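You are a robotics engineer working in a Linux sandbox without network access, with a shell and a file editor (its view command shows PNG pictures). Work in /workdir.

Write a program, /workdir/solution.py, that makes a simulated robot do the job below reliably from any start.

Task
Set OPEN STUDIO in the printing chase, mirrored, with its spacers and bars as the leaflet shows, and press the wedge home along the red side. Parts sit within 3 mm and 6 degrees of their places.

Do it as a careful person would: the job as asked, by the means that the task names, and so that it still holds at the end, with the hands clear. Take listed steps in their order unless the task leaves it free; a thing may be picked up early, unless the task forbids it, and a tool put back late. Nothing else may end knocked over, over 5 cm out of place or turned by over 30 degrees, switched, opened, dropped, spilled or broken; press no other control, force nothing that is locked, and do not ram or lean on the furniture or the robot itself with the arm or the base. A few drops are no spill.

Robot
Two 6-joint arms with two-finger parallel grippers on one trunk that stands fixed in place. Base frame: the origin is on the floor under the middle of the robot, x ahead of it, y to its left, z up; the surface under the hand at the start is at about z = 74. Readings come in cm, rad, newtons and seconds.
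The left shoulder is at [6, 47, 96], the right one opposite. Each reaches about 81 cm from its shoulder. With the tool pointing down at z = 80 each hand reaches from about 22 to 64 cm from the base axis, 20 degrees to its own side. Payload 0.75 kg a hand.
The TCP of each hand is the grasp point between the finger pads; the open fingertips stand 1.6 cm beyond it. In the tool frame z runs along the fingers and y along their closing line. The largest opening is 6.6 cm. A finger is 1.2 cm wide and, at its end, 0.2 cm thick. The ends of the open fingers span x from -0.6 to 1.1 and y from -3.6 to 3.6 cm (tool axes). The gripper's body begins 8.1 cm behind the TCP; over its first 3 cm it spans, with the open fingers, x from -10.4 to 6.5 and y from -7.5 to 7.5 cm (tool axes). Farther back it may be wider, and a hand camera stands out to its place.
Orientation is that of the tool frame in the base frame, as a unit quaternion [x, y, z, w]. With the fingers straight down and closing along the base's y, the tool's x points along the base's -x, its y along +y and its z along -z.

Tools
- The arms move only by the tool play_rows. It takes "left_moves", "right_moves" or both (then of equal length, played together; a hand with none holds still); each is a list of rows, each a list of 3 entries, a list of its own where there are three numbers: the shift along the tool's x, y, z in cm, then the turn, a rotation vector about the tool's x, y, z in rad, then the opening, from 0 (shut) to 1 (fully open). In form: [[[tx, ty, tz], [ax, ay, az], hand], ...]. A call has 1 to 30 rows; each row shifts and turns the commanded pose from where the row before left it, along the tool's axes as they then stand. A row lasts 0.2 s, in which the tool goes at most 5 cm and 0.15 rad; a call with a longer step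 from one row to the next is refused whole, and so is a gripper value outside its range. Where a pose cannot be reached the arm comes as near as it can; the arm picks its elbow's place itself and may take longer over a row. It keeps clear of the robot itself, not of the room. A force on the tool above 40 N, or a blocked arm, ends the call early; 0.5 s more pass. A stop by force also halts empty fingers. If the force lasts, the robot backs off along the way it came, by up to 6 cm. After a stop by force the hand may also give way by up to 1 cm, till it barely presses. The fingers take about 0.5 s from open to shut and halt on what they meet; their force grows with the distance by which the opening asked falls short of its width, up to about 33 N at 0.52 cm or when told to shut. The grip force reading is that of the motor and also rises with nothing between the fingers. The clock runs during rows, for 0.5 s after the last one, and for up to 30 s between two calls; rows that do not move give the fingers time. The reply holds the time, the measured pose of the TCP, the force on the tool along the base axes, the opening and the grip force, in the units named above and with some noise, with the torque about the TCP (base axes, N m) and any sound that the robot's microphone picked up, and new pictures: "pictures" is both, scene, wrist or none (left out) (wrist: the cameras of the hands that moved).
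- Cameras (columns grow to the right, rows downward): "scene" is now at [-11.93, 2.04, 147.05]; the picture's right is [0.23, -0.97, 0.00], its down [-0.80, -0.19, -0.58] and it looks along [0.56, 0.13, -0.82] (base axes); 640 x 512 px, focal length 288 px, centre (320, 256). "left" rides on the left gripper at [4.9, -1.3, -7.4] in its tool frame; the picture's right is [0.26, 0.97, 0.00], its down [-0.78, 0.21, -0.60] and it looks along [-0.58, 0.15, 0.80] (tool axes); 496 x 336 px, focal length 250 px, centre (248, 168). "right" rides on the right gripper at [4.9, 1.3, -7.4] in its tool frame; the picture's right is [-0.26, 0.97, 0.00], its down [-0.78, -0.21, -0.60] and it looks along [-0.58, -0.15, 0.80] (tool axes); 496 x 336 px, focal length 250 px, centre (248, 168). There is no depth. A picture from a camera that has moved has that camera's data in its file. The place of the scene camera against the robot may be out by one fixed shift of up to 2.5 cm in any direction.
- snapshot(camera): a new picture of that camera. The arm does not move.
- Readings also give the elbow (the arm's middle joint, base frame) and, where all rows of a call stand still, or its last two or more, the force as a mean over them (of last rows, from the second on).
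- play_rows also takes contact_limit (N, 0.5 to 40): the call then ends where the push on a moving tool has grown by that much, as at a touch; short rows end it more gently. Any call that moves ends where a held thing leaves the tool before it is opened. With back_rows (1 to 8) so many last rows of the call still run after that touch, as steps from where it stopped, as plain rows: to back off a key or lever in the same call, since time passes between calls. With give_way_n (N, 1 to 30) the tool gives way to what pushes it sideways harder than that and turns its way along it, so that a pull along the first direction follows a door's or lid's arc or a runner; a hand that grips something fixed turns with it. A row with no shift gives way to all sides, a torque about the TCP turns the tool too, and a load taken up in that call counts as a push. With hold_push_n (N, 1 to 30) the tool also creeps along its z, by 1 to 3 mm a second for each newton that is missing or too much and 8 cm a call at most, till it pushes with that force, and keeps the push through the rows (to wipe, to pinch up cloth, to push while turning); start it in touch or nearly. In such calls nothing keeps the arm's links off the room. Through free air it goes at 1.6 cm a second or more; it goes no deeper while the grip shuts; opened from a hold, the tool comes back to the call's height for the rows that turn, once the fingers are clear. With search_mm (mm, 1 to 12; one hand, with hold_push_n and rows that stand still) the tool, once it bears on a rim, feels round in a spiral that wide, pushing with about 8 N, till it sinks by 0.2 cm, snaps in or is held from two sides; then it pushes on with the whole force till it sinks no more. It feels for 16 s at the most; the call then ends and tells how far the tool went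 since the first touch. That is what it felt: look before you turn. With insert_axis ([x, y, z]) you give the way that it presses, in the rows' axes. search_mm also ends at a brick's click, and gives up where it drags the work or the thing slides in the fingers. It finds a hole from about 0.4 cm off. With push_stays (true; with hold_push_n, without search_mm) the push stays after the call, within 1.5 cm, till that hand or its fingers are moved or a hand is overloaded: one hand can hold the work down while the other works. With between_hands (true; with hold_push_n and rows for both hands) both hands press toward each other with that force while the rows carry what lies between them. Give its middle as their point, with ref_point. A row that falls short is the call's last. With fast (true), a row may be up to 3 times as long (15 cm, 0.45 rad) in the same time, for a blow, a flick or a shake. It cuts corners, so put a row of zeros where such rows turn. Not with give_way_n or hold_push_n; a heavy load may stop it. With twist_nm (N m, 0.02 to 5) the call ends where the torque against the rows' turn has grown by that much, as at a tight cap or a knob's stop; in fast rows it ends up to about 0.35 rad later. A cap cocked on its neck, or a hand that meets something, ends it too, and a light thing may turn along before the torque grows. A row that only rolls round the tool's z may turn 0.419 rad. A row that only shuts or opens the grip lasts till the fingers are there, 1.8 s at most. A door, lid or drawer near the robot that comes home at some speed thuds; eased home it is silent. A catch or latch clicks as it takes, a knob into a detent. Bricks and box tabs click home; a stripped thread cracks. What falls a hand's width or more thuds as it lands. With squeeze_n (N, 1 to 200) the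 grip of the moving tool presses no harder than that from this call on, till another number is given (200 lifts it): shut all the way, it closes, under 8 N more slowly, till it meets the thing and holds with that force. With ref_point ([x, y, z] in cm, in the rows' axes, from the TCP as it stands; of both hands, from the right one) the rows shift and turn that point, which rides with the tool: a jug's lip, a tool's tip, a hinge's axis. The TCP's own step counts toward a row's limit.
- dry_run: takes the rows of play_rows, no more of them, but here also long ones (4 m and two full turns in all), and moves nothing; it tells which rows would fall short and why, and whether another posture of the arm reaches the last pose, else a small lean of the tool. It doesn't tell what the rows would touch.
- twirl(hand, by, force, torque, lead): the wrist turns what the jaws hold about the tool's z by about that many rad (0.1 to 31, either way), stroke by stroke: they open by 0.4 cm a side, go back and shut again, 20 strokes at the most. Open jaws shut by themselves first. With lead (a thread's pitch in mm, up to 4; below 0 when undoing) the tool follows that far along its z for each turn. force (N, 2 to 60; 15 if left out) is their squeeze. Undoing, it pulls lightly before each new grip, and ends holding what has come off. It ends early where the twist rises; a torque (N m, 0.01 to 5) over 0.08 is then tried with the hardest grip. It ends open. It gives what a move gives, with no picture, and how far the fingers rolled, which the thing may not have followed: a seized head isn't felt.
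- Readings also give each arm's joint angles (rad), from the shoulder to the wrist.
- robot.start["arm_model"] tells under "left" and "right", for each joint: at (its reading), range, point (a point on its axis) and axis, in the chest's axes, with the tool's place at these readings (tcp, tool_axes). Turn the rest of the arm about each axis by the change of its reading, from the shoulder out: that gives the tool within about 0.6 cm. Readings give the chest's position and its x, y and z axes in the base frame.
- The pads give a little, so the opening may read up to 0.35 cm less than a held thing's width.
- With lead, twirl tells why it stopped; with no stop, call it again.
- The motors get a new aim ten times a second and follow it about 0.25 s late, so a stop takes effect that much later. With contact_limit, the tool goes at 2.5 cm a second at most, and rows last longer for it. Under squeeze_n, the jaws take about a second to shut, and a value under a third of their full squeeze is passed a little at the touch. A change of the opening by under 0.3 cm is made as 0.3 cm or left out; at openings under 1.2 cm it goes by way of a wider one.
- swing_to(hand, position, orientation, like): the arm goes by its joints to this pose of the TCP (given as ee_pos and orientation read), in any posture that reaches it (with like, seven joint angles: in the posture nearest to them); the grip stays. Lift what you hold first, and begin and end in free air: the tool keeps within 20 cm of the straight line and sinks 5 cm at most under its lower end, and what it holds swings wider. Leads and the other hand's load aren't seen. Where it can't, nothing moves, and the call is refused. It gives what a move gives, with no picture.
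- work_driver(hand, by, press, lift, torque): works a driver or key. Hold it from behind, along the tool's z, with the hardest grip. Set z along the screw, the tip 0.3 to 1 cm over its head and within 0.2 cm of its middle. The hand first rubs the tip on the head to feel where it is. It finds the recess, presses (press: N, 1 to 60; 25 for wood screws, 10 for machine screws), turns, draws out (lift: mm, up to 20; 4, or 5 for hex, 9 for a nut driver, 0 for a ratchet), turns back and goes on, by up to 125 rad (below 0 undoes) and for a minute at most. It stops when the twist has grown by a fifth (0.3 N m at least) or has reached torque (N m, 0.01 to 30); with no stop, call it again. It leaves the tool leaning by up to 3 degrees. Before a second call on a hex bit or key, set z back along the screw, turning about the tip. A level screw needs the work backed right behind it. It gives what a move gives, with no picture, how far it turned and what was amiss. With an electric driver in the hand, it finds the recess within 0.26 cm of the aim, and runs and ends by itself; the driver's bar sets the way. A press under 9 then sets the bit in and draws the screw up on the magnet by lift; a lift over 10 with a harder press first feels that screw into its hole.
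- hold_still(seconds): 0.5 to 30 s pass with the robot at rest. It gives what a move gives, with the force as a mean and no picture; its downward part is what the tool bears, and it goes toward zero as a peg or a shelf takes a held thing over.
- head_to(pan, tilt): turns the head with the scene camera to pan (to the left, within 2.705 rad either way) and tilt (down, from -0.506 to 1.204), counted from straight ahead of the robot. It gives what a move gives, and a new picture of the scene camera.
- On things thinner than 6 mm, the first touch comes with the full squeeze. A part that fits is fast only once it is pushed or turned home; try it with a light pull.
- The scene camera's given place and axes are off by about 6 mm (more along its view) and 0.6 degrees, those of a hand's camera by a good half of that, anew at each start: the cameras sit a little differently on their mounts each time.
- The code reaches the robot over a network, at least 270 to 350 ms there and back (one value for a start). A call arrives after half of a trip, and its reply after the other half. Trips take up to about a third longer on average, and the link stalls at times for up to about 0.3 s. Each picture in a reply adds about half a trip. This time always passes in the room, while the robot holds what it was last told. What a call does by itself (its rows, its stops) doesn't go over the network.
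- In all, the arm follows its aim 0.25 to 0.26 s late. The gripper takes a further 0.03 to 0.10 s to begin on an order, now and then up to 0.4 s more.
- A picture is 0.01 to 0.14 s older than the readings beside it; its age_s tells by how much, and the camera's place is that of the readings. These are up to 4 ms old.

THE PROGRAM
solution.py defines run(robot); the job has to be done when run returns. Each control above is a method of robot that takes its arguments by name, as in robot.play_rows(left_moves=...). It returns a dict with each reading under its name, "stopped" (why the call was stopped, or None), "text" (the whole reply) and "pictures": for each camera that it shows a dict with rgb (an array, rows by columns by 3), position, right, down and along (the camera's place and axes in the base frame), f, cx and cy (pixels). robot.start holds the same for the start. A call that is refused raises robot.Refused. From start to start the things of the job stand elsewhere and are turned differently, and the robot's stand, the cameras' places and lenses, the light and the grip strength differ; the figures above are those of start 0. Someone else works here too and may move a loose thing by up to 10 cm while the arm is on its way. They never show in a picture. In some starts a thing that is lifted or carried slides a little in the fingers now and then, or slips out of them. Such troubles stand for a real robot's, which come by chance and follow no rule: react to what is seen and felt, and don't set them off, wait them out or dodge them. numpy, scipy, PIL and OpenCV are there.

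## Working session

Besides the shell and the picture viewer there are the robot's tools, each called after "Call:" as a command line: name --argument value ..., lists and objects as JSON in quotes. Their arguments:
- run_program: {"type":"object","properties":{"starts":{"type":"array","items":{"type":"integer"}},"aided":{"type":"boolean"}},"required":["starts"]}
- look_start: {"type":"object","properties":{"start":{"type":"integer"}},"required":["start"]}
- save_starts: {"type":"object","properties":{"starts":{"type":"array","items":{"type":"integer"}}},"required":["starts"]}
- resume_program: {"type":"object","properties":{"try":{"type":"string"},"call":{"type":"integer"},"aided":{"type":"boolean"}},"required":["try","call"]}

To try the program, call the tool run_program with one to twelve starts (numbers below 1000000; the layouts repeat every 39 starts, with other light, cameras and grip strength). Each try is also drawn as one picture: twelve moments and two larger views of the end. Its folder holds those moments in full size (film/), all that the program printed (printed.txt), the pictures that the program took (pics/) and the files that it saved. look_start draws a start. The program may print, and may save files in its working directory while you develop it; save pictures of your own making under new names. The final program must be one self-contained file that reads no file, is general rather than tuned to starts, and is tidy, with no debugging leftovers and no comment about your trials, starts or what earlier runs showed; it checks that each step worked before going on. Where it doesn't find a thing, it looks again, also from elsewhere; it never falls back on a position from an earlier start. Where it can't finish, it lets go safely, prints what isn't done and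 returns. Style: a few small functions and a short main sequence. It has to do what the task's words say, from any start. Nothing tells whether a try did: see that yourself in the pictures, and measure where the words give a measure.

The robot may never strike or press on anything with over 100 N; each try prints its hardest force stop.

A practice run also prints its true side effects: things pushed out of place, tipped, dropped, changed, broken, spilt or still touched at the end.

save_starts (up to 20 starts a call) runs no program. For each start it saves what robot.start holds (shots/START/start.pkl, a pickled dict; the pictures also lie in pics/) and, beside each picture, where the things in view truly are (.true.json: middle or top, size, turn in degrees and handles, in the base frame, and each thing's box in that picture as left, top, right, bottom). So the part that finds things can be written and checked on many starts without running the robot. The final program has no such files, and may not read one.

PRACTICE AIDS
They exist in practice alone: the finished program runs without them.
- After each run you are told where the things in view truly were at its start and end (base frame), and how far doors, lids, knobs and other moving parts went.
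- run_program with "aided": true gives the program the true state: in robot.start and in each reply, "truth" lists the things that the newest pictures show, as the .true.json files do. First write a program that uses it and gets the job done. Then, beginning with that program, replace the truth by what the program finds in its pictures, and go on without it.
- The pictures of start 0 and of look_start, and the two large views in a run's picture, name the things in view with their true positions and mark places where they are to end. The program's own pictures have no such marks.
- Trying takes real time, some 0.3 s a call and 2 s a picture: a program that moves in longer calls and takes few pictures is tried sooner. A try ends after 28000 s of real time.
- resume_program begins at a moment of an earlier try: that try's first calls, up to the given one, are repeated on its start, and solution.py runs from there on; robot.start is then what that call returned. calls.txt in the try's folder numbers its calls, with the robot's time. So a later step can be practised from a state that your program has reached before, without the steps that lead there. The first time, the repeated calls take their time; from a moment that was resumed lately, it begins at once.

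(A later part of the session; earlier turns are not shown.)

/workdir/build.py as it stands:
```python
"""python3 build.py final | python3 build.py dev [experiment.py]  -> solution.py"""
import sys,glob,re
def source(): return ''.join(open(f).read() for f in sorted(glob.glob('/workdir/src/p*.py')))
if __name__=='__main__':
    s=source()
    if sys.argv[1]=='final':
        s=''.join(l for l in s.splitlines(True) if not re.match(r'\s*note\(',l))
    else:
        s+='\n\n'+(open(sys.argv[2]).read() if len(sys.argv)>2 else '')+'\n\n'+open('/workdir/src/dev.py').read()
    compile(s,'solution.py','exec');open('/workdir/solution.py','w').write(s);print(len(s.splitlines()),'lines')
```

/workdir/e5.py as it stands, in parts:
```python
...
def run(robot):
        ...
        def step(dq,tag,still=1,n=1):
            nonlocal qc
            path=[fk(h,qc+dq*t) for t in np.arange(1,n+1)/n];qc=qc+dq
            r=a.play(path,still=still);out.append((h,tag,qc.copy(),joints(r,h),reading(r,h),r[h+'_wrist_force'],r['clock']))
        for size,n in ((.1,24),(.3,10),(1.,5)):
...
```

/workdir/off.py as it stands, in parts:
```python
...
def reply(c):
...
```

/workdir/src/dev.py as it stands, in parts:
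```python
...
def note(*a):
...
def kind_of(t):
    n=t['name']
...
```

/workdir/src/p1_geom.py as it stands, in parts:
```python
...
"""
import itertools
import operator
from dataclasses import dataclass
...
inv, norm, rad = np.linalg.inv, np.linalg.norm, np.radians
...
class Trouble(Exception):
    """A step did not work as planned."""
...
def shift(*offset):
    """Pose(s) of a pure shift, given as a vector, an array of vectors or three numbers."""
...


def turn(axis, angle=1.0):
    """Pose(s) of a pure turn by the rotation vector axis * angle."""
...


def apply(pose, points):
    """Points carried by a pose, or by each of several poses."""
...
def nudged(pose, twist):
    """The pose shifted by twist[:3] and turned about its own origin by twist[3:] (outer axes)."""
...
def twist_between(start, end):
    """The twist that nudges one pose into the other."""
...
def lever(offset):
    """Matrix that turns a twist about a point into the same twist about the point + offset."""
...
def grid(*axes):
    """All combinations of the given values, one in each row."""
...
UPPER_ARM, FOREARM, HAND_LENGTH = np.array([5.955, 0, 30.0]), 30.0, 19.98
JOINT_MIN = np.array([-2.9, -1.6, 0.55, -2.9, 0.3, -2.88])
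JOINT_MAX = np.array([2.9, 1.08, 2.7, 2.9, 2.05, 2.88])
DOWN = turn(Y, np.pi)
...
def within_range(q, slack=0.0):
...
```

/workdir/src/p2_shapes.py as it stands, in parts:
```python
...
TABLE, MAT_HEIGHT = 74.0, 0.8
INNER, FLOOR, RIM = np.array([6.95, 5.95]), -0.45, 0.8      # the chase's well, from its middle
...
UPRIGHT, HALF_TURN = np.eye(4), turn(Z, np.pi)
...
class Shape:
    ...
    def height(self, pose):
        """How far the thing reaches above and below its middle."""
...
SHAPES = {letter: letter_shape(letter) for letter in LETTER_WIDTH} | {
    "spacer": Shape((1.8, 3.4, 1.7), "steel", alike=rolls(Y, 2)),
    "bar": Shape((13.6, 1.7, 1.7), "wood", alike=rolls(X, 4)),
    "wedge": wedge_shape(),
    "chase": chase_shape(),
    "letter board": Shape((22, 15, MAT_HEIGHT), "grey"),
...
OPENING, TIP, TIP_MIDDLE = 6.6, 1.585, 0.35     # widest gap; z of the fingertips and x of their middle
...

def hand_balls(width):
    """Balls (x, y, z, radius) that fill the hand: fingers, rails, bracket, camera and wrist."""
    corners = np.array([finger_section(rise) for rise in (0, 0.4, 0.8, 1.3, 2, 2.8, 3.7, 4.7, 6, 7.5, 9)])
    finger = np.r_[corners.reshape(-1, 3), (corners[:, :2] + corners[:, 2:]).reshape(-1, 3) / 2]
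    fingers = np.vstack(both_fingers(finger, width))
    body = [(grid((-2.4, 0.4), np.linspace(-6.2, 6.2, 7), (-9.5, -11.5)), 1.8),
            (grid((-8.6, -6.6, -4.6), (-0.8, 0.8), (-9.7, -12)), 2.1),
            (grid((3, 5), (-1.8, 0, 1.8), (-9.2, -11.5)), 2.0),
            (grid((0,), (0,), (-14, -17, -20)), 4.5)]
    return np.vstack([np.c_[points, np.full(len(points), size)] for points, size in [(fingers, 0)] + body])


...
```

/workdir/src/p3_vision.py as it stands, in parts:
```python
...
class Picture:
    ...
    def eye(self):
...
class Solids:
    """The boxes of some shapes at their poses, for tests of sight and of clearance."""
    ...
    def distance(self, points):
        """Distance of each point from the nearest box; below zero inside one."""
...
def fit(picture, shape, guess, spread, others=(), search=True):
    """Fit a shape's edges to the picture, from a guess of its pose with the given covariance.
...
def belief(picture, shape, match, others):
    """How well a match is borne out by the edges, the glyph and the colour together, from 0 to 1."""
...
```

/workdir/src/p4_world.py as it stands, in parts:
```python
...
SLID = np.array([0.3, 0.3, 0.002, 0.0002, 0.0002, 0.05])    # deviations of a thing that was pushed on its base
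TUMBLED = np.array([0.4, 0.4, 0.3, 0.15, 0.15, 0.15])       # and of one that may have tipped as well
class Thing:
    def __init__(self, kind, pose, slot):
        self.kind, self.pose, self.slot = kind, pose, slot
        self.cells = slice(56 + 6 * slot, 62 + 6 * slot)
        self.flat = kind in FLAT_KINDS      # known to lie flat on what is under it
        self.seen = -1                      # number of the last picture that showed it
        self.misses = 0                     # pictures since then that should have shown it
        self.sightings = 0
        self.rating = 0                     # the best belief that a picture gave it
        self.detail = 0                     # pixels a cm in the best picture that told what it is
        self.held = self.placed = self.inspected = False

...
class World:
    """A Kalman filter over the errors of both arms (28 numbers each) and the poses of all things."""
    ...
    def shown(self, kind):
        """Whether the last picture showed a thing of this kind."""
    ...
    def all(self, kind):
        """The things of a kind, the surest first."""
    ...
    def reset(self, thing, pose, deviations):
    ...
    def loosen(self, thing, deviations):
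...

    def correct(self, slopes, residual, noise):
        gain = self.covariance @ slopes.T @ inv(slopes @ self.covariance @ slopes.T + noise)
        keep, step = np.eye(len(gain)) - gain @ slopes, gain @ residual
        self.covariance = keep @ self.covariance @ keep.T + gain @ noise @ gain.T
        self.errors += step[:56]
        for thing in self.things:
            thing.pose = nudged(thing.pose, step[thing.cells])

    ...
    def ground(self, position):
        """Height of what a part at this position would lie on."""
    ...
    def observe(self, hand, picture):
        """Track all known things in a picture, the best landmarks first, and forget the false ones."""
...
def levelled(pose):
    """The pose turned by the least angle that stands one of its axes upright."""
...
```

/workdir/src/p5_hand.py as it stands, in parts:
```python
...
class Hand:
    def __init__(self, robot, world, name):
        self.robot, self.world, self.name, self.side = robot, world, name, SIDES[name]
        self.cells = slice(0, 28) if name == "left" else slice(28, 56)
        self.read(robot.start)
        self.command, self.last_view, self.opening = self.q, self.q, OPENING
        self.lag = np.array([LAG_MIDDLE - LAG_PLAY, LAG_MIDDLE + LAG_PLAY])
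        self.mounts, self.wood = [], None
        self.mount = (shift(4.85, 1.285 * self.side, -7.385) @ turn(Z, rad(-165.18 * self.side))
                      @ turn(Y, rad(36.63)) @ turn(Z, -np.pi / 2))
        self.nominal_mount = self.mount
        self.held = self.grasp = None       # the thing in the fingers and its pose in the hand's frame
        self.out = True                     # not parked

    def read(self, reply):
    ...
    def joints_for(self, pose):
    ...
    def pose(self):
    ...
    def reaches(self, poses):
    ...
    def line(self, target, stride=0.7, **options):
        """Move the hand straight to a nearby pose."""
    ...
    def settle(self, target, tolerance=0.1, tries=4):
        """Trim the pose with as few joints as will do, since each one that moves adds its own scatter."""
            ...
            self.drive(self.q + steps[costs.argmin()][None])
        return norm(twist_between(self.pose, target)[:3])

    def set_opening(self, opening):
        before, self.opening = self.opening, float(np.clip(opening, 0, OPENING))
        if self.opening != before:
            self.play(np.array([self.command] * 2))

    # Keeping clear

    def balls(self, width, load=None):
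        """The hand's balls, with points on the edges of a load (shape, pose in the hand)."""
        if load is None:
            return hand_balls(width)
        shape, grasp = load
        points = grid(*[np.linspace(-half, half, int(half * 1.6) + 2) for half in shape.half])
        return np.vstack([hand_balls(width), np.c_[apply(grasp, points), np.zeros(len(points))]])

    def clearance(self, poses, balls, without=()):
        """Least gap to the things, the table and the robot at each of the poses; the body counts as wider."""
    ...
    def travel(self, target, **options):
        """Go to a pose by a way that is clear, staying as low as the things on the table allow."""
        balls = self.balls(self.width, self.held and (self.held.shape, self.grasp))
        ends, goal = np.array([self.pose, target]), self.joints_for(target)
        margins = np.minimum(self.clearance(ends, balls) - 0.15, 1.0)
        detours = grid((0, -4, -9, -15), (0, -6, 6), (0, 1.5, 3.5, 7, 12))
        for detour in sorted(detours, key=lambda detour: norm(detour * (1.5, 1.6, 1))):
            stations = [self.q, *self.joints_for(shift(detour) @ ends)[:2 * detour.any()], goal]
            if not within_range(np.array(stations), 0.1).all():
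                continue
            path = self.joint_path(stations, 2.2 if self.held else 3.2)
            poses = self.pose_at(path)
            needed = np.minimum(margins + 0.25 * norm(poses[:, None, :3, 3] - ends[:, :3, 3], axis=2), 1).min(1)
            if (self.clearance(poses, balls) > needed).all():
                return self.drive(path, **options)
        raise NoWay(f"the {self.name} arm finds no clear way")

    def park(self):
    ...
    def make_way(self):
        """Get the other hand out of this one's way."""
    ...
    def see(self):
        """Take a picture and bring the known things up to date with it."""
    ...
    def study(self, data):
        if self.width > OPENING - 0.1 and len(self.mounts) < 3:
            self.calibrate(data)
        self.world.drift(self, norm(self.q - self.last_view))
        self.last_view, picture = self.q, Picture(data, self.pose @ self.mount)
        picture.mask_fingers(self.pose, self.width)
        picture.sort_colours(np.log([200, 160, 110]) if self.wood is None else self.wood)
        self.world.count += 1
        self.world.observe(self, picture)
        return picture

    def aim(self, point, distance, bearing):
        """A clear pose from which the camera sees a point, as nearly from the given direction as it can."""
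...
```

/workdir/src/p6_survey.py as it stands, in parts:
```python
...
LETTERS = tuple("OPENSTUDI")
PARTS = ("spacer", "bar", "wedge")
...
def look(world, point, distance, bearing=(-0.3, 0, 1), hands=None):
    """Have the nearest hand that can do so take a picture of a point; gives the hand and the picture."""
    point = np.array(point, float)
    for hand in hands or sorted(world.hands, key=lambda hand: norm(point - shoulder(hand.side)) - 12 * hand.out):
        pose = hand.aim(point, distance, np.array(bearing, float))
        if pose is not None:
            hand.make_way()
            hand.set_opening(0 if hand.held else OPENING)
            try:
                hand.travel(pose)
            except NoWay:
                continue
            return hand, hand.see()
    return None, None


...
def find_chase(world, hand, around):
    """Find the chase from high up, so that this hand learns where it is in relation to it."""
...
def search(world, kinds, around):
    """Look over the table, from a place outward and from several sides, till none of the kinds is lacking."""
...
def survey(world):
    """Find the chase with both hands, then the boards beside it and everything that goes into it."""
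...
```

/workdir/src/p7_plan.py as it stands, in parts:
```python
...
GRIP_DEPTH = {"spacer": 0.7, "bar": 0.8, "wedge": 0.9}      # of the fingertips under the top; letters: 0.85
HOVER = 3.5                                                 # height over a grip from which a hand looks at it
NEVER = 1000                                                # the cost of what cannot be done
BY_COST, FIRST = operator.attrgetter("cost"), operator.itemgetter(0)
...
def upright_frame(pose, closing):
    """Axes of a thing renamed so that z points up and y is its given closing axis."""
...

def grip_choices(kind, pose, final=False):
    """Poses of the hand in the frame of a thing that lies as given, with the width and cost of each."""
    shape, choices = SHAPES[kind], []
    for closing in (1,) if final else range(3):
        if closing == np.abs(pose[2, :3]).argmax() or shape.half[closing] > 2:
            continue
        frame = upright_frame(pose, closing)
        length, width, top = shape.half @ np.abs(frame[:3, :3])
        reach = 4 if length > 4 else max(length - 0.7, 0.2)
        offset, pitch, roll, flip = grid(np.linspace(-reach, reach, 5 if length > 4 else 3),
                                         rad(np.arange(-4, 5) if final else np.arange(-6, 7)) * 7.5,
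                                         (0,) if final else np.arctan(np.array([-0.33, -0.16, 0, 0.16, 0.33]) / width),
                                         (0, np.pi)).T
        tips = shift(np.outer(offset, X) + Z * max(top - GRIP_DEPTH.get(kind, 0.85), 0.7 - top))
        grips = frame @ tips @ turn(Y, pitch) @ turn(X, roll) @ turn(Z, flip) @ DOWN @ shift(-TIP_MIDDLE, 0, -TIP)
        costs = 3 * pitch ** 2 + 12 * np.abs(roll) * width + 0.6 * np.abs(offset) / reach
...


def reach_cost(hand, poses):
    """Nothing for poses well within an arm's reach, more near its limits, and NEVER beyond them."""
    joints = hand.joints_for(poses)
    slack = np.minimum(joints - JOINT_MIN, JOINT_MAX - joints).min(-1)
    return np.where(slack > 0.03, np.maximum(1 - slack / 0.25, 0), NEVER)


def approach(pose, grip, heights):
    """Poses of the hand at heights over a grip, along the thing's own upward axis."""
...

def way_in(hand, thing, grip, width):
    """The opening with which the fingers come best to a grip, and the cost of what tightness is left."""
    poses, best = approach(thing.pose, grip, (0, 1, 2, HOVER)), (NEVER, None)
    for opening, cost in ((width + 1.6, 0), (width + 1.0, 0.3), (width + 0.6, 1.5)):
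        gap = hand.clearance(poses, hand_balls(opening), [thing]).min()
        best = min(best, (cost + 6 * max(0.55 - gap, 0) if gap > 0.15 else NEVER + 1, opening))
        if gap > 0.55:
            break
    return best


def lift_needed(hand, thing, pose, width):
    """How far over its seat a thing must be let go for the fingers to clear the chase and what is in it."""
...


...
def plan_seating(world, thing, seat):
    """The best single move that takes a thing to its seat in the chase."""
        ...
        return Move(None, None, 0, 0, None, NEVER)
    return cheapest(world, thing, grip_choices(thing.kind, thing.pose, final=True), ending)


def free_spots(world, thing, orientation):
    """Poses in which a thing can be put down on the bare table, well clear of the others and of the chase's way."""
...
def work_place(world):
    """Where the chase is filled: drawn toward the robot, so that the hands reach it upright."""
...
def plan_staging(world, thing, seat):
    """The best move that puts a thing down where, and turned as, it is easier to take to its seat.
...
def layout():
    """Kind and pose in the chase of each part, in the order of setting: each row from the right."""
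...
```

```bash
cd /workdir && python3 - <<'E'
p='/workdir/src/p7_plan.py';s=open(p).read()
a=s.index('def grip_choices');b=s.index('def reach_cost')
s=s[:a]+'''def grip_choices(kind, pose, square=False):
    """Poses of the hand in the frame of a thing that lies as given, with the width and cost of each.

    Square grips close exactly along the thing's y and lean little; the others also serve at the edge of reach.
    """
    shape, choices = SHAPES[kind], []
    for closing in (1,) if square else range(3):
        if closing == np.abs(pose[2, :3]).argmax() or shape.half[closing] > 2:
            continue
        frame = upright_frame(pose, closing)
        length, width, top = shape.half @ np.abs(frame[:3, :3])
        offsets = np.linspace(-1, 1, 5) * 4.5 if length > 4 else np.linspace(-1, 1, 3) * max(length - 0.7, 0.2)
        pitches, rolls, skews = range(-8, 9), np.arctan(np.linspace(-0.33, 0.33, 5) / width), (-0.25, 0, 0.25)
        offset, pitch, roll, skew, flip = (grid(offsets, range(-4, 5), (0,), (0,), (0, np.pi)) if square
                                           else grid(offsets, pitches, rolls, skews, (0, np.pi))).T
        tips = shift(np.outer(offset, X) + Z * max(top - GRIP_DEPTH.get(kind, 0.85), 0.7 - top))
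        tools = turn(Z, skew) @ turn(Y, pitch * rad(7.5)) @ turn(X, roll) @ turn(Z, flip) @ DOWN
        costs = 0.05 * pitch ** 2 + 12 * np.abs(roll) * width + 10 * np.abs(skew) + 0.6 * np.abs(offset) / offsets[-1]
        choices.append((frame @ tips @ tools @ shift(-TIP_MIDDLE, 0, -TIP), np.full(len(costs), 2 * width), costs))
    return [np.concatenate(column) for column in zip(*choices)]


'''+s[b:]
s=s.replace("final=True","square=True")
a=s.index('def way_in');b=s.index('def lift_needed')
s=s[:a]+'''def way_in(hand, thing, grip, width):
    """The cost of how tightly the fingers pass to a grip, and the opening with which they do so best."""
    poses, ways = approach(thing.pose, grip, (0, 1, 2, HOVER)), []
    for opening in width + np.array([1.7, 1.1, 0.7]):
        ways.append((hand.clearance(poses, hand_balls(opening)).min(), opening))
        if not -0.5 < ways[-1][0] < 0.55:
            break
    gap, opening = max(ways)
    return 8 * max(0.6 - gap, 0) if gap > 0.15 else NEVER, opening


'''+s[b:]
s=s.replace("slack > 0.03, np.maximum(1 - slack / 0.25, 0), NEVER","slack > 0.02, 1.5 * np.maximum(1 - slack / 0.25, 0), NEVER")
open(p,'w').write(s)
p='/workdir/src/p1_geom.py';s=open(p).read();s=s.replace("JOINT_MAX = np.array([2.9, 1.08, 2.7, 2.9, 2.05, 2.88])","JOINT_MAX = np.array([2.9, 1.14, 2.7, 2.9, 2.1, 2.93])").replace("0.3, -2.88])","0.3, -2.93])");open(p,'w').write(s)
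p='/workdir/src/p2_shapes.py';s=open(p).read();s=s.replace("def hand_balls(width):","@functools.lru_cache(64)\ndef hand_balls(width):");open(p,'w').write(s)
p='/workdir/src/p1_geom.py';s=open(p).read();s=s.replace("import itertools\n","import functools\nimport itertools\n");open(p,'w').write(s)
E
export OMP_NUM_THREADS=1; time python3 an30.py "[3,20,31,35,36,16]"; grep -n "within_range" src/*.py
```

```text
20 [57.  9.] 3 bar:r25/25c7.8>r15/15c3.5 19s
3 [52. -6.] 4  21s
31 [57.  9.] 3 bar:r46/46c13.4>l8/8c2.9 17s
35 [53.  5.] 1 O:l32/32c6.7>l8/8c1.6 20s
36 [57.  4.] 5 E:l38/38c6.1>l15/15c0.5 bar:r19/19c6.1>r8/8c2.6 22s
16 [57.  8.] 3 bar:r25/25c7.8>r15/15c3.1 20s
src/p1_geom.py:133:def within_range(q, slack=0.0):
src/p5_hand.py:69:        return within_range(self.joints_for(poses))
src/p5_hand.py:109:        if not within_range(path, 0.1).all():
src/p5_hand.py:165:            if not within_range(np.array(stations), 0.1).all():
src/p5_hand.py:229:            if (within_range(joints[k]) and self.clearance(poses[k][None], balls)[0] > 2
real	1m0.723s
user	1m37.713s
sys	0m20.741s
```

```bash
cd /workdir && python3 - <<'E'
p='/workdir/src/p5_hand.py';s=open(p).read()
s=s.replace("within_range(path, 0.1)","within_range(path, 0.04)").replace("within_range(np.array(stations), 0.1).all()","within_range(np.array(stations[1:]), 0.04).all()")
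s=s.replace('''    # Keeping clear
''','''    def rise(self, height, way=Z):
        """Back off by up to this much, as far as the arm reaches."""
        for target in shift(np.outer(np.linspace(height, 0.5, 4), way)) @ self.pose:
            if within_range(self.joints_for(target), 0.03):
                return self.line(target, stride=1.2)

    # Holding

    def take(self, thing, width):
        """Shut the fingers on a thing, which lines itself up between them."""
        opening, tips = self.opening, shift(TIP_MIDDLE, 0, TIP)
        self.set_opening(0)
        note("take", thing, width, self.width, inv(self.pose) @ thing.pose)
        if not -0.55 < self.width - width < 0.3:
            self.set_opening(opening)
            thing.misses += 1
            raise Trouble(f"the fingers missed the {thing.kind}")
        grasp = inv(self.pose) @ thing.pose
        across = grasp[:3, np.abs(grasp[1, :3]).argmax()]
        self.grasp = tips @ turn(np.cross(across * np.sign(across[1]), Y)) @ inv(tips) @ grasp
        self.grasp[1, 3] = 0
        self.held, self.held_width, thing.held, thing.placed = thing, self.width, True, False

    def release(self, more):
        """Open the fingers by so much more than the held thing's width."""
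        thing, self.held = self.held, None
        self.set_opening(self.held_width + 0.2 + more)
        thing.held = self.other.held is thing
        if not thing.held:
            pose = levelled(thing.pose)
            pose[2, 3] = self.world.ground(thing.position) + thing.shape.height(pose)
            self.world.reset(thing, pose, TUMBLED * 0.6)

    def inspect_load(self, picture):
        """Measure how the held thing sits in the fingers; gives the belief in the result."""
        thing, pose = self.held, self.pose @ self.grasp
        about_tips = np.kron(np.eye(2), self.pose[:3, :3]) @ lever(self.grasp[:3, 3] - (TIP_MIDDLE, 0, TIP))
        for scale in (1, 3):
            deviations = np.array([0.15 * scale, 0.04, 0.15 * scale, 0.05, 0.06 * scale, 0.03])
            match = fit(picture, thing.shape, pose, about_tips @ np.diag(deviations ** 2) @ about_tips.T)
            rating = belief(picture, thing.shape, match, [])
            note("load", thing, match, rating, twist_between(self.grasp, inv(self.pose) @ match.pose))
            if rating > 0.75 or (rating > 0.55 and scale > 1):
                self.grasp, thing.pose = inv(self.pose) @ match.pose, match.pose
                return rating
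        return 0

    # Keeping clear
''')
s=s.replace('''        self.world.count += 1
        self.world.observe(self, picture)
''','''        self.world.count += 1
        if self.held and self.inspect_load(picture):
            self.held.seen = self.world.count
        self.world.observe(self, picture)
''')
s=s.replace("balls = self.balls(self.width, self.held and","balls = self.balls(round(max(self.width, self.opening), 1), self.held and")
s=s.replace('''        self.out = True                     # not parked
''','''        self.held_width, self.out = 0, True     # out: not parked
''')
open(p,'w').write(s)
p='/workdir/src/p4_world.py';s=open(p).read()
s=s.replace('''    def correct(self, slopes''','''    def slide_chase(self, pose, deviation):
        """The chase has been pushed to about this pose, with all that is in it."""
        chase, slopes = self.chase, np.zeros((len(self.covariance), 6))
        motion = pose @ inv(chase.pose)
        for thing in self.things:
            if thing is chase or thing.placed:
                thing.pose = motion @ thing.pose
                slopes[thing.cells] = lever(thing.position - pose[:3, 3]) * SLID * (1, 1, 0, 0, 0, 0.5) * deviation / 0.3
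                self.loosen(thing, SLID * 0.3 * thing.placed)
        self.covariance += slopes @ slopes.T

    def correct(self, slopes''')
open(p,'w').write(s)
p='/workdir/src/p6_survey.py';s=open(p).read()
s=s.replace("            hand.set_opening(0 if hand.held else OPENING)\n","            hand.opening = 0 if hand.held else OPENING\n")
open(p,'w').write(s)
E
cat > src/p8_work.py <<'E'


# ---------------------------------------------------------------- picking up and putting down

PRESS = 0.12                # how far a part is sent beyond what it is to touch
BAR_GAP = 0.95              # room for a finger between a bar that is let go and its row


def pick(move, thing, way=Z):
    """Look at a thing from just over its grip, then take it."""
    hand, world = move.hand, move.hand.world
    hand.opening = OPENING
    for _ in range(2):
        planned = thing.pose
        hand.travel(approach(thing.pose, move.grip, [HOVER])[0])
        hand.see()
        if thing.seen < world.count or thing not in world.things:
            thing.misses = max(thing.misses, 1)
            raise Trouble(f"the {thing.kind} is not where it was")
        change = twist_between(planned, thing.pose)
        if norm(change[3:]) > 0.4 or not hand.reaches(thing.pose @ move.grip):
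            raise Trouble(f"the {thing.kind} lies otherwise than it seemed")
        if norm(change[:3]) < 1:
            break
    tightness, hand.opening = way_in(hand, thing, move.grip, move.width)
    if tightness >= NEVER:
        raise Trouble(f"no room for the fingers beside the {thing.kind}")
    for target in approach(thing.pose, move.grip, (1.5, 0)):
        hand.line(target)
        hand.settle(target, 0.12)
    hand.take(thing, move.width)


def check_load(hand):
    """Take a picture and make sure that the thing is still in the fingers."""
    hand.see()
    if abs(hand.width - hand.held_width) > 0.4 or hand.held.seen < hand.world.count:
        raise Trouble(f"the {hand.held.kind} does not sit in the fingers as it should")


def put_down(hand, target):
    """Carry the held thing to a pose on the table, let go and look at it."""
    thing, planned = hand.held, hand.grasp
    hand.travel(shift(HOVER * Z) @ target @ inv(planned))
    hand.see()
    pose = target @ inv(hand.grasp)
    if not (hand.reaches(pose) and hand.clearance(pose[None], hand_balls(OPENING))[0] > 0):
        pose = target @ inv(planned)
        pose[2, 3] += TABLE + 0.1 + thing.shape.height(pose @ hand.grasp) - (pose @ hand.grasp)[2, 3]
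    hand.line(shift(0.6 * Z) @ pose)
    hand.line(pose, learn=False)
    hand.release(1.0)
    hand.rise(HOVER)
    hand.opening = OPENING
    hand.rise(2)
    hand.see()


def stow(hand):
    """Put the held thing down on the nearest free place, the way up that suits the grip."""
    thing = hand.held
    level = levelled(DOWN @ hand.grasp)
    spots = free_spots(hand.world, thing, shift(-level[:3, 3]) @ level)
    spots[:, 2, 3] += 0.1
    poses = spots @ inv(hand.grasp)
    costs = reach_cost(hand, poses) + 0.05 * norm(spots[:, :3, 3] - thing.position, axis=1)
    for k in np.argsort(costs)[:(costs < NEVER).sum()]:
        if hand.clearance(poses[k][None], hand_balls(round(hand.held_width + 1.2, 1)))[0] > 0.1:
            return put_down(hand, spots[k])
    raise Trouble(f"no free place for the {thing.kind}")


def restage(world, thing, seat):
    """Move a thing to where it is easier to take to its seat."""
    if thing.kind == "wedge" and not thing.upright:
        return hand_over(world, thing)
    move = plan_staging(world, thing, seat)
    note("!stage", thing, thing.pose, move.hand, move.cost, move.target)
    if move.cost >= NEVER:
        raise Trouble(f"no grip for the {thing.kind}")
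    move.hand.make_way()
    pick(move, thing)
    move.hand.rise(HOVER)
    put_down(move.hand, move.target)


def hand_over(world, wedge):
    raise Trouble("no handover yet")


# ---------------------------------------------------------------- pushing with the fingertips

def stroke(world, path, opening, facing=UPRIGHT, **options):
    """Take the fingertips along poses in the chase's frame: look from the first, trim at the next, push on."""
    pitch, flip = grid(range(-4, 5), (0, np.pi)).T
    tools = facing @ turn(Y, pitch * rad(7.5)) @ turn(Z, flip) @ DOWN @ shift(-TIP_MIDDLE, 0, -TIP)
    chase, ways = world.chase, []
    inside = [thing for thing in world.things if thing.placed] + [chase]
    for hand, (tool, lean) in itertools.product(world.hands, zip(tools, pitch)):
        poses = chase.pose @ path @ tool
        cost = reach_cost(hand, poses).max() + 0.05 * lean ** 2 - 0.5 * hand.out
        ways.append((cost + NEVER * (hand.clearance(poses, hand_balls(opening), inside).min() < 0.1), hand, tool))
    cost, hand, tool = min(ways, key=FIRST)
    if cost > NEVER / 2:
        raise Trouble("no hand can push there")
    hand.make_way()
    hand.opening = OPENING
    hand.travel(chase.pose @ path[0] @ tool)
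    hand.see()
    if not world.shown("chase"):
        raise Trouble("the chase is not where it was")
    poses = world.chase.pose @ path @ tool
    hand.opening = opening
    hand.line(poses[1])
    hand.settle(poses[1])
    for pose in poses[2:]:
        hand.line(pose, learn=False, **options)
    return hand


def move_chase(world, goal):
    """Draw the chase nearer from inside its red wall, or push it away from outside, with two fingertips."""
    start = world.chase.pose
    motion, away = inv(start) @ goal, goal[0, 3] > start[0, 3]
    contact = shift(0, -INNER[1] - 1.9, 0.6 - RIM) if away else shift(0, 0.7 - INNER[1], FLOOR + 0.55)
    before = contact @ shift(0, -0.9 if away else 0.9, 0)
    path = [shift(5 * Z) @ before, shift(1.6 * Z) @ before, before, motion @ contact, motion @ before]
    hand = stroke(world, np.array(path), OPENING, turn(Z, np.pi / 2))
    world.slide_chase(goal, 0.7)
    hand.rise(5)


def see_chase(world, hands=None):
    """Look at the chase where it should be, or else search for it."""
    place = world.chase.position
    hand, picture = look(world, place, 22, (-0.3, 0, 1), hands)
    if not (picture and world.shown("chase")):
        find_chase(world, hand or world.hands[0], place)


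def bring_chase(world, goal):
    """Move the chase to a goal, first taking the parts out of its way."""
    for _ in range(12):
        try:
            see_chase(world)
            off = twist_between(world.chase.pose, goal)
            note("!chase", world.chase.pose, goal)
            if norm(off[:2]) < 2.2 and abs(off[5]) < 0.2:
                return
            lane = Solids([(SHAPES["chase"], nudged(world.chase.pose, off * share)) for share in (0.5, 1)])
            blocking = [thing for thing in world.things if thing.kind in LETTERS + PARTS and not thing.placed
                        and lane.distance(apply(thing.pose, thing.shape.corners)).min() < 1.5]
            if blocking:
                restage(world, blocking[0], goal @ dict(layout())[blocking[0].kind])
            else:
                move_chase(world, goal)
        except Trouble as trouble:
            recover(world, trouble)
    raise Trouble("the chase cannot be moved")


# ---------------------------------------------------------------- setting the parts

def seat_of(kind, slot):
    """Where in the chase a part is let go."""
    return slot @ shift(0, {"bar": -BAR_GAP, "wedge": -0.15}.get(kind, 0), 0)


def way_to_seat(world, hand, thing, seat, lift):
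    """Poses in the chase's frame that bring a part down beside its seat and then up against its neighbours."""
    half, (x, y, _) = thing.shape.half, seat[:3, 3]
    if half[0] > 4:         # a long part goes in one end first
        end = shift(half[0] * hand.side, 0, -half[2])
        tilted, side = seat @ end @ turn(Y, 0.09 * hand.side) @ inv(end), hand.side * X
        return [shift(-0.3 * side + 2.7 * Z) @ tilted, shift(-0.3 * side + 0.5 * Z) @ tilted,
                shift((0.15 + PRESS) * side + 0.5 * Z) @ tilted, shift(0.2 * side + lift * Z) @ seat]
    corners = np.vstack([[(INNER[0], y, 0)]] + [apply(inv(world.chase.pose) @ other.pose, other.shape.corners)
                                                for other in world.things if other.placed])
    left = min(corners[np.abs(corners[:, 1] - y) < 2.4, 0].min() - half[0] - x, 0) - 0.42
    steps = [(left, -0.45, 2.7), (left, -0.45, lift + 0.1), (PRESS, PRESS, lift)]
    if x - half[0] < 1 - INNER[0]:      # the last of a row meets its neighbour while still over the rim
        steps[1:2] = (left, -0.45, 1.65), (PRESS, -0.45, 1.55), (PRESS, -0.45, lift)
    return list(shift(steps) @ seat)


def seat_part(world, thing, move, seat):
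    """Take a part to its seat, pack it against its neighbours and let go."""
    hand, turned = move.hand, inv(world.chase.pose @ seat) @ move.target
    hand.make_way()
    pick(move, thing)
    hand.rise(HOVER)
    for _ in range(3):
        hover = world.chase.pose @ way_to_seat(world, hand, thing, seat, 0)[0] @ turned @ inv(hand.grasp)
        if norm(twist_between(hand.pose, hover) * (1, 1, 1, 8, 8, 8)) < 0.8:
            break
        hand.travel(hover)
        check_load(hand)
        if not world.shown("chase"):
            raise Trouble("the chase is not where it was")
    to_hand = turned @ inv(hand.grasp)
    lift = lift_needed(hand, thing, world.chase.pose @ seat @ to_hand, move.width)
    poses = world.chase.pose @ np.array(way_to_seat(world, hand, thing, seat, lift)) @ to_hand
    if lift >= NEVER or not hand.reaches(poses).all():
        raise Trouble(f"the {thing.kind} cannot be set with this grip")
    for pose in poses[:2]:
        hand.line(pose)
        note("settled", hand.settle(pose))
    for pose in poses[2:]:
        hand.line(pose, stride=0.4, learn=False)
        note("pushed", lift, inv(world.chase.pose) @ hand.pose @ inv(to_hand), hand.reply[hand.name + "_wrist_force"])
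    hand.release(0.5)
    world.slide_chase(world.chase.pose, 0.15)
    thing.placed = True
    hand.rise(2)
    hand.opening = OPENING
    hand.rise(4)
    hand.see()


def misfit(world, thing, slot):
    """Shift and turn of a part from its slot, in the chase's frame."""
    twists = [twist_between(slot, inv(world.chase.pose) @ pose) for pose in thing.pose @ thing.shape.alike]
    return min(twists, key=lambda twist: norm(twist[3:]))


def push_bar(world, bar, slot):
    """Push a bar up against its row with the back of one finger."""
    off = misfit(world, bar, slot)
    home = slot[1, 3] - bar.shape.half[1]
    start = max(home + off[1] - 0.7, 0.27 - INNER[1])
    path = [(0, y - 2, FLOOR + z) for y, z in ((start, 5), (start, 2.2), (start, 0.7), (home - 0.64 + 2 * PRESS, 0.7),
                                               (home - 1, 0.8))]
    hand = stroke(world, shift(path), 4.0, stride=0.4)
    world.reset(bar, world.chase.pose @ slot, TUMBLED * 0.6)
    world.slide_chase(world.chase.pose, 0.2)
    hand.rise(5)
    hand.opening = OPENING
    hand.rise(2)
    hand.see()


def set_part(world, kind, slot):
    """Get a part of this kind into its slot, however often that takes."""
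    seat, staged = seat_of(kind, slot), 0
    for _ in range(10):
        try:
            loose = [thing for thing in world.all(kind) if not thing.placed]
            if not any(thing.sure for thing in loose):
                search(world, [kind], loose[0].position if loose else world.home[:3, 3])
                continue
            moves = [(plan_seating(world, thing, world.chase.pose @ seat), thing) for thing in loose if thing.sure]
            move, thing = min(moves, key=lambda pair: pair[0].cost)
            if move.cost > (NEVER - 1 if staged else 6):
                restage(world, thing, world.chase.pose @ seat)
                staged += 1
                continue
            seat_part(world, thing, move, seat)
            note("!set", thing, move.hand, move.cost, misfit(world, thing, slot), thing.seen == world.count, true_misfit(kind, slot))
            if kind == "bar":
                push_bar(world, thing, slot)
                note("!pushed", thing, misfit(world, thing, slot), thing.seen == world.count, true_misfit(kind, slot))
            return
        except Trouble as trouble:
            recover(world, trouble)
    raise Trouble(f"the {kind} could not be set")


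def recover(world, trouble):
    """Get the hands free and empty after a step that went wrong."""
    note("!trouble", trouble)
    for hand in world.hands:
        if hand.held and hand.width < hand.held_width - 0.4:
            thing = hand.held
            hand.release(1)
            thing.misses = 1
        if hand.out and hand.pose[2, 3] < TABLE + 7:
            hand.rise(4)
        if hand.held:
            stow(hand)


def run(robot):
    world = World(robot)
    for hand in world.hands:
        hand.study(robot.start["pictures"][hand.name])
    survey(world)
    bring_chase(world, work_place(world))
    for kind, slot in layout():
        set_part(world, kind, slot)
    bring_chase(world, world.home)
    for hand in world.hands:
        hand.park()
E
cat >> src/dev.py <<'E'
def true_misfit(kind,slot):
    T=DEV['truth'];c=[t for t in T if kind_of(t)=='chase'];P=[t for t in T if kind_of(t)==kind]
    if c: DEV['chase']=c[0]
    if not P or 'chase' not in DEV: return 'n/a'
    c=DEV['chase'];C=shift(*c['centre'])@turn(Z,rad(c['yaw']));t=min(P,key=lambda t:norm(apply(C,slot[:3,3])-t['centre']))
    d=apply(inv(C),t['centre'])-slot[:3,3]
    return f"true({d[0]:.1f},{d[1]:.1f},{d[2]:.1f} y{(t['yaw']-c['yaw']+90)%180-90:.0f} t{t['tilt']}) ch{c['centre'][:2]}{c['yaw']:.0f}"
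E
python3 build.py dev
```

```text
1869 lines
```

Call:
run_program --starts '[13]' --aided true

```text
start 13: the program ran to its end; ended at 406 s after 152 calls; force stops 0; side effects: none; picture: runs/016_start13/film.png
truly, at the start (base frame, cm): printing chase middle [52.2, 4.0, 74.8], turned -90.0 degrees; metal spacer middle [46.2, -11.7, 75.6], turned 0.0 degrees; letter o block middle [55.9, 27.0, 76.0], turned -90.0 degrees; letter p block middle [50.8, 15.4, 76.0], turned 77.0 degrees; letter e block middle [55.8, 21.7, 76.0], turned 127.0 degrees; letter n block middle [55.6, 43.1, 75.2], turned -122.0 degrees; metal spacer middle [46.2, -19.7, 75.6], turned 0.0 degrees; spacing bar middle [58.4, -15.7, 75.6], turned -90.0 degrees; letter s block middle [33.7, 27.9, 75.2], turned -31.0 degrees; letter t block middle [55.9, 16.8, 76.0], turned -90.0 degrees; letter u block middle [42.8, 23.2, 75.5], turned -99.0 degrees; letter d block middle [49.3, 43.0, 75.2], turned 88.0 degrees; letter i block middle [64.4, 30.2, 75.2], turned 138.0 degrees; letter o block middle [48.5, 20.5, 76.0], turned -90.0 degrees; spacing bar middle [54.3, -15.7, 75.6], turned -90.0 degrees; locking wedge middle [50.3, -15.7, 76.1], turned -90.0 degrees
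truly, at the end (base frame, cm): printing chase middle [37.2, 4.5, 74.8], turned -88.0 degrees; metal spacer middle [40.6, -11.9, 74.9], turned -54.0 degrees; letter o block middle [55.9, 27.0, 76.0], turned -90.0 degrees; letter p block middle [50.8, 15.4, 76.0], turned 77.0 degrees; letter e block middle [55.8, 21.7, 76.0], turned 127.0 degrees; letter n block middle [55.6, 43.1, 75.2], turned -122.0 degrees; metal spacer middle [37.4, -18.3, 74.9], turned 97.0 degrees; spacing bar middle [58.4, -15.7, 75.6], turned -90.0 degrees; letter s block middle [33.7, 27.9, 75.2], turned -31.0 degrees; letter t block middle [55.9, 16.8, 76.0], turned -90.0 degrees; letter u block middle [42.8, 23.2, 75.5], turned -99.0 degrees; letter d block middle [49.3, 43.0, 75.2], turned 88.0 degrees; letter i block middle [64.4, 30.2, 75.2], turned 138.0 degrees; letter o block middle [48.5, 20.5, 76.0], turned -90.0 degrees; spacing bar middle [54.3, -15.7, 75.6], turned -90.0 degrees; locking wedge middle [50.3, -15.7, 76.1], turned -90.0 degrees
  40 !chase (52.45,3.38,74.81 y-90.0 t0.4) (35.43,3.37,74.81 y-90.0 t0.3)
  53 !chase (37.85,3.93,74.81 y-87.9 t0.3) (35.43,3.37,74.81 y-90.0 t0.3)
  64 !chase (37.55,4.00,74.82 y-88.3 t0.3) (35.43,3.37,74.81 y-90.0 t0.3)
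  75 !chase (37.35,4.05,74.81 y-88.4 t0.3) (35.43,3.37,74.81 y-90.0 t0.3)
  75 !stage spacer#20 (46.38,-12.40,75.68 y-123.9 t90.0) right 1.20 (40.93,-12.63,75.11 y179.5 t11.5)
  99 !trouble the spacer is not where it was
 100 !stage spacer#16 (46.36,-20.44,75.67 y-149.2 t90.0) right 1.94 (37.43,-19.63,75.11 y-45.0 t11.5)
 102 !trouble the spacer is not where it was
 111 !trouble the spacer is not where it was
 112 !stage spacer#16 (48.26,-17.94,75.28 y-4.8 t86.4) right 3.16 (37.43,-19.63,75.11 y88.6 t168.5)
 132 !trouble the spacer is not where it was
 143 !trouble the spacer is not where it was
Traceback (most recent call last):
  File "solution.py", line 1829, in run
    try: _run(rec)
         ~~~~^^^^^
  File "solution.py", line 1789, in run
    set_part(world, kind, slot)
    ~~~~~~~~^^^^^^^^^^^^^^^^^^^
  File "solution.py", line 1765, in set_part
    raise Trouble(f"the {kind} could not be set")
<run_path>.Trouble: the spacer could not be set

calls 153 pics 47 real 312s cpu 27s clock 406
```

```bash
cd /workdir && grep -E "spacer|take|load|cut" runs/016_start13/log.txt | cut -c1-190 | head -70
```

```text
  32 found spacer [s0.96 n38 (46.39,-20.53,75.49 y120.6 t90.7)] 0.98
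  32 absorb spacer#16 [s0.96 n38 (46.39,-20.53,75.49 y120.6 t90.7)] 0.98 0.00
  34 absorb spacer#16 [s1.00 n28 (46.38,-20.52,75.55 y-47.6 t89.3)] 0.94 1.86
  34 track spacer#16 [s1.00 n28 (46.38,-20.52,75.55 y-47.6 t89.3)] 0.94 0.50
  34 unfit spacer [s0.72 n21 (64.61,-16.54,75.07 y145.6 t78.9)] 0.66
  36 absorb spacer#16 [s0.95 n28 (46.44,-20.47,75.54 y-76.9 t89.5)] 0.95 3.35
  36 track spacer#16 [s0.95 n28 (46.44,-20.47,75.54 y-76.9 t89.5)] 0.95 0.62
  38 absorb spacer#16 [s0.88 n16 (46.39,-20.52,75.68 y-128.4 t90.0)] 0.94 1.84
  38 track spacer#16 [s0.88 n16 (46.39,-20.52,75.68 y-128.4 t90.0)] 0.94 0.50
  38 found spacer [s0.97 n28 (46.24,-12.54,75.13 y-177.2 t95.0)] 0.98
  38 absorb spacer#20 [s0.97 n28 (46.24,-12.54,75.13 y-177.2 t95.0)] 0.98 0.01
  64 absorb spacer#20 [s1.00 n22 (46.47,-12.46,75.54 y-99.2 t90.1)] 1.00 6.50
  64 track spacer#20 [s1.00 n22 (46.47,-12.46,75.54 y-99.2 t90.1)] 1.00 0.50
  75 absorb spacer#20 [s0.99 n23 (46.32,-12.40,75.65 y-96.7 t90.0)] 0.99 2.63
  75 track spacer#20 [s0.99 n23 (46.32,-12.40,75.65 y-96.7 t90.0)] 0.99 1.00
  75 !stage spacer#20 (46.38,-12.40,75.68 y-123.9 t90.0) right 1.20 (40.93,-12.63,75.11 y179.5 t11.5)
  80 absorb spacer#16 [s0.98 n49 (46.37,-20.46,75.65 y-79.5 t90.0)] 0.99 0.52
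  80 track spacer#16 [s0.98 n49 (46.37,-20.46,75.65 y-79.5 t90.0)] 0.99 0.75
  80 absorb spacer#20 [s0.99 n47 (46.35,-12.45,75.67 y150.8 t90.0)] 0.79 3.64
  80 track spacer#20 [s0.99 n47 (46.35,-12.45,75.67 y150.8 t90.0)] 0.79 1.00
  86 take spacer#20 3.40 3.28 (0.29,0.11,1.73 y0.5 t120.1)
  90 load spacer#20 [s0.89 n62 (40.96,-12.62,78.70 y179.0 t7.6)] 0.30 [ 0.03 -0.   -0.1   0.01 -0.07  0.01]
  90 load spacer#20 [s1.00 n45 (40.97,-12.63,78.66 y178.8 t9.7)] 0.27 [ 0.05 -0.01 -0.06  0.01 -0.03  0.01]
  90 absorb spacer#16 [s0.95 n43 (46.37,-20.44,75.44 y-125.3 t90.2)] 0.98 5.89
  90 track spacer#16 [s0.95 n43 (46.37,-20.44,75.44 y-125.3 t90.2)] 0.98 1.00
  96 absorb spacer#16 [s0.93 n43 (46.37,-20.49,75.64 y-155.7 t90.2)] 0.96 4.81
  96 track spacer#16 [s0.93 n43 (46.37,-20.49,75.64 y-155.7 t90.2)] 0.96 1.00
  96 absorb spacer#20 [s0.90 n36 (40.98,-12.69,74.86 y177.6 t3.5)] 0.90 0.64
  96 track spacer#20 [s0.90 n36 (40.98,-12.69,74.86 y177.6 t3.5)] 0.90 0.50
  99 track spacer#20 [s0.73 n66 (40.88,-12.57,74.86 y178.7 t4.5)] 0.55 1.00
  99 !trouble the spacer is not where it was
 100 !stage spacer#16 (46.36,-20.44,75.67 y-149.2 t90.0) right 1.94 (37.43,-19.63,75.11 y-45.0 t11.5)
 102 track spacer#20 [s0.70 n26 (40.82,-12.56,74.99 y178.0 t3.3)] 0.31 0.50
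 102 track spacer#16 [s0.01 n45 (46.35,-20.43,75.68 y175.8 t90.0)] 0.00 1.00
 102 !trouble the spacer is not where it was
 105 absorb spacer#20 [s0.73 n35 (40.85,-12.55,74.94 y177.3 t3.5)] 0.78 3.07
 105 track spacer#20 [s0.73 n35 (40.85,-12.55,74.94 y177.3 t3.5)] 0.78 1.00
 105 track spacer#16 [s0.09 n32 (46.46,-20.44,75.67 y-155.0 t90.0)] 0.03 0.88
 105 unfit spacer [s0.95 n29 (48.31,-17.92,75.01 y-22.7 t85.4)] 0.97
 107 absorb spacer#20 [s0.74 n38 (40.99,-12.63,74.88 y178.6 t2.3)] 0.87 5.12
 107 track spacer#20 [s0.74 n38 (40.99,-12.63,74.88 y178.6 t2.3)] 0.87 1.00
 107 found spacer [s0.26 n40 (33.61,-11.08,74.66 y43.3 t37.0)] 0.43
 109 absorb spacer#20 [s0.79 n34 (40.93,-12.61,74.85 y178.4 t2.8)] 0.90 4.57
 109 track spacer#20 [s0.79 n34 (40.93,-12.61,74.85 y178.4 t2.8)] 0.90 0.88
 109 track spacer#16 [s0.30 n18 (46.47,-20.43,75.66 y-156.8 t90.1)] 0.18 0.62
 109 found spacer [s0.96 n26 (48.28,-17.96,75.26 y-6.4 t86.4)] 0.98
 109 absorb spacer#16 [s0.96 n26 (48.28,-17.96,75.26 y-6.4 t86.4)] 0.98 0.00
 109 unfit spacer [s0.46 n21 (48.07,-18.89,75.18 y79.0 t25.5)] 0.69
 109 unfit spacer [s0.58 n17 (49.12,-18.85,75.17 y71.7 t86.6)] 0.62
 109 found spacer [s0.39 n35 (31.97,-12.35,74.16 y136.3 t9.5)] 0.36
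 109 found spacer [s0.25 n34 (32.01,-10.98,74.75 y122.0 t86.8)] 0.35
 111 track spacer#20 [s0.77 n64 (41.00,-12.63,74.85 y178.9 t3.7)] 0.49 1.00
 111 !trouble the spacer is not where it was
 112 !stage spacer#16 (48.26,-17.94,75.28 y-4.8 t86.4) right 3.16 (37.43,-19.63,75.11 y88.6 t168.5)
 114 absorb spacer#16 [s1.00 n47 (47.94,-17.73,75.65 y-1.3 t86.2)] 0.92 1.71
 114 track spacer#16 [s1.00 n47 (47.94,-17.73,75.65 y-1.3 t86.2)] 0.92 0.50
 114 track spacer#20 [s0.61 n66 (40.90,-12.56,75.01 y179.3 t2.6)] 0.35 1.00
 119 take spacer#16 3.40 3.28 (0.34,-0.03,1.88 y-178.9 t60.3)
 123 load spacer#16 [s0.38 n39 (37.26,-19.28,79.41 y90.1 t165.7)] 0.22 [-0.53  0.01 -0.39 -0.03  0.06  0.01]
 123 load spacer#16 [s0.43 n87 (37.30,-20.01,77.62 y90.1 t173.8)] 0.58 [ 1.3  -0.04  0.23 -0.02 -0.3   0.  ]
 129 track spacer#20 [s0.56 n45 (40.92,-12.58,74.91 y179.2 t2.6)] 0.30 1.00
 132 track spacer#16 [s0.74 n63 (37.64,-19.00,74.88 y-92.3 t7.3)] 0.58 1.00
 132 !trouble the spacer is not where it was
 135 absorb spacer#16 [s0.97 n29 (37.63,-19.09,74.80 y-92.4 t3.1)] 0.90 4.65
 135 track spacer#16 [s0.97 n29 (37.63,-19.09,74.80 y-92.4 t3.1)] 0.90 1.00
 137 absorb spacer#16 [s0.89 n30 (37.55,-19.23,74.82 y-92.4 t2.5)] 0.78 0.50
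 137 track spacer#16 [s0.89 n30 (37.55,-19.23,74.82 y-92.4 t2.5)] 0.78 1.00
 139 absorb spacer#16 [s0.86 n32 (37.55,-19.15,74.72 y-92.0 t5.9)] 0.85 12.10
 139 track spacer#16 [s0.86 n32 (37.55,-19.15,74.72 y-92.0 t5.9)] 0.85 0.75
 141 absorb spacer#16 [s0.90 n17 (37.48,-19.24,75.02 y-92.0 t5.0)] 0.95 16.79
```

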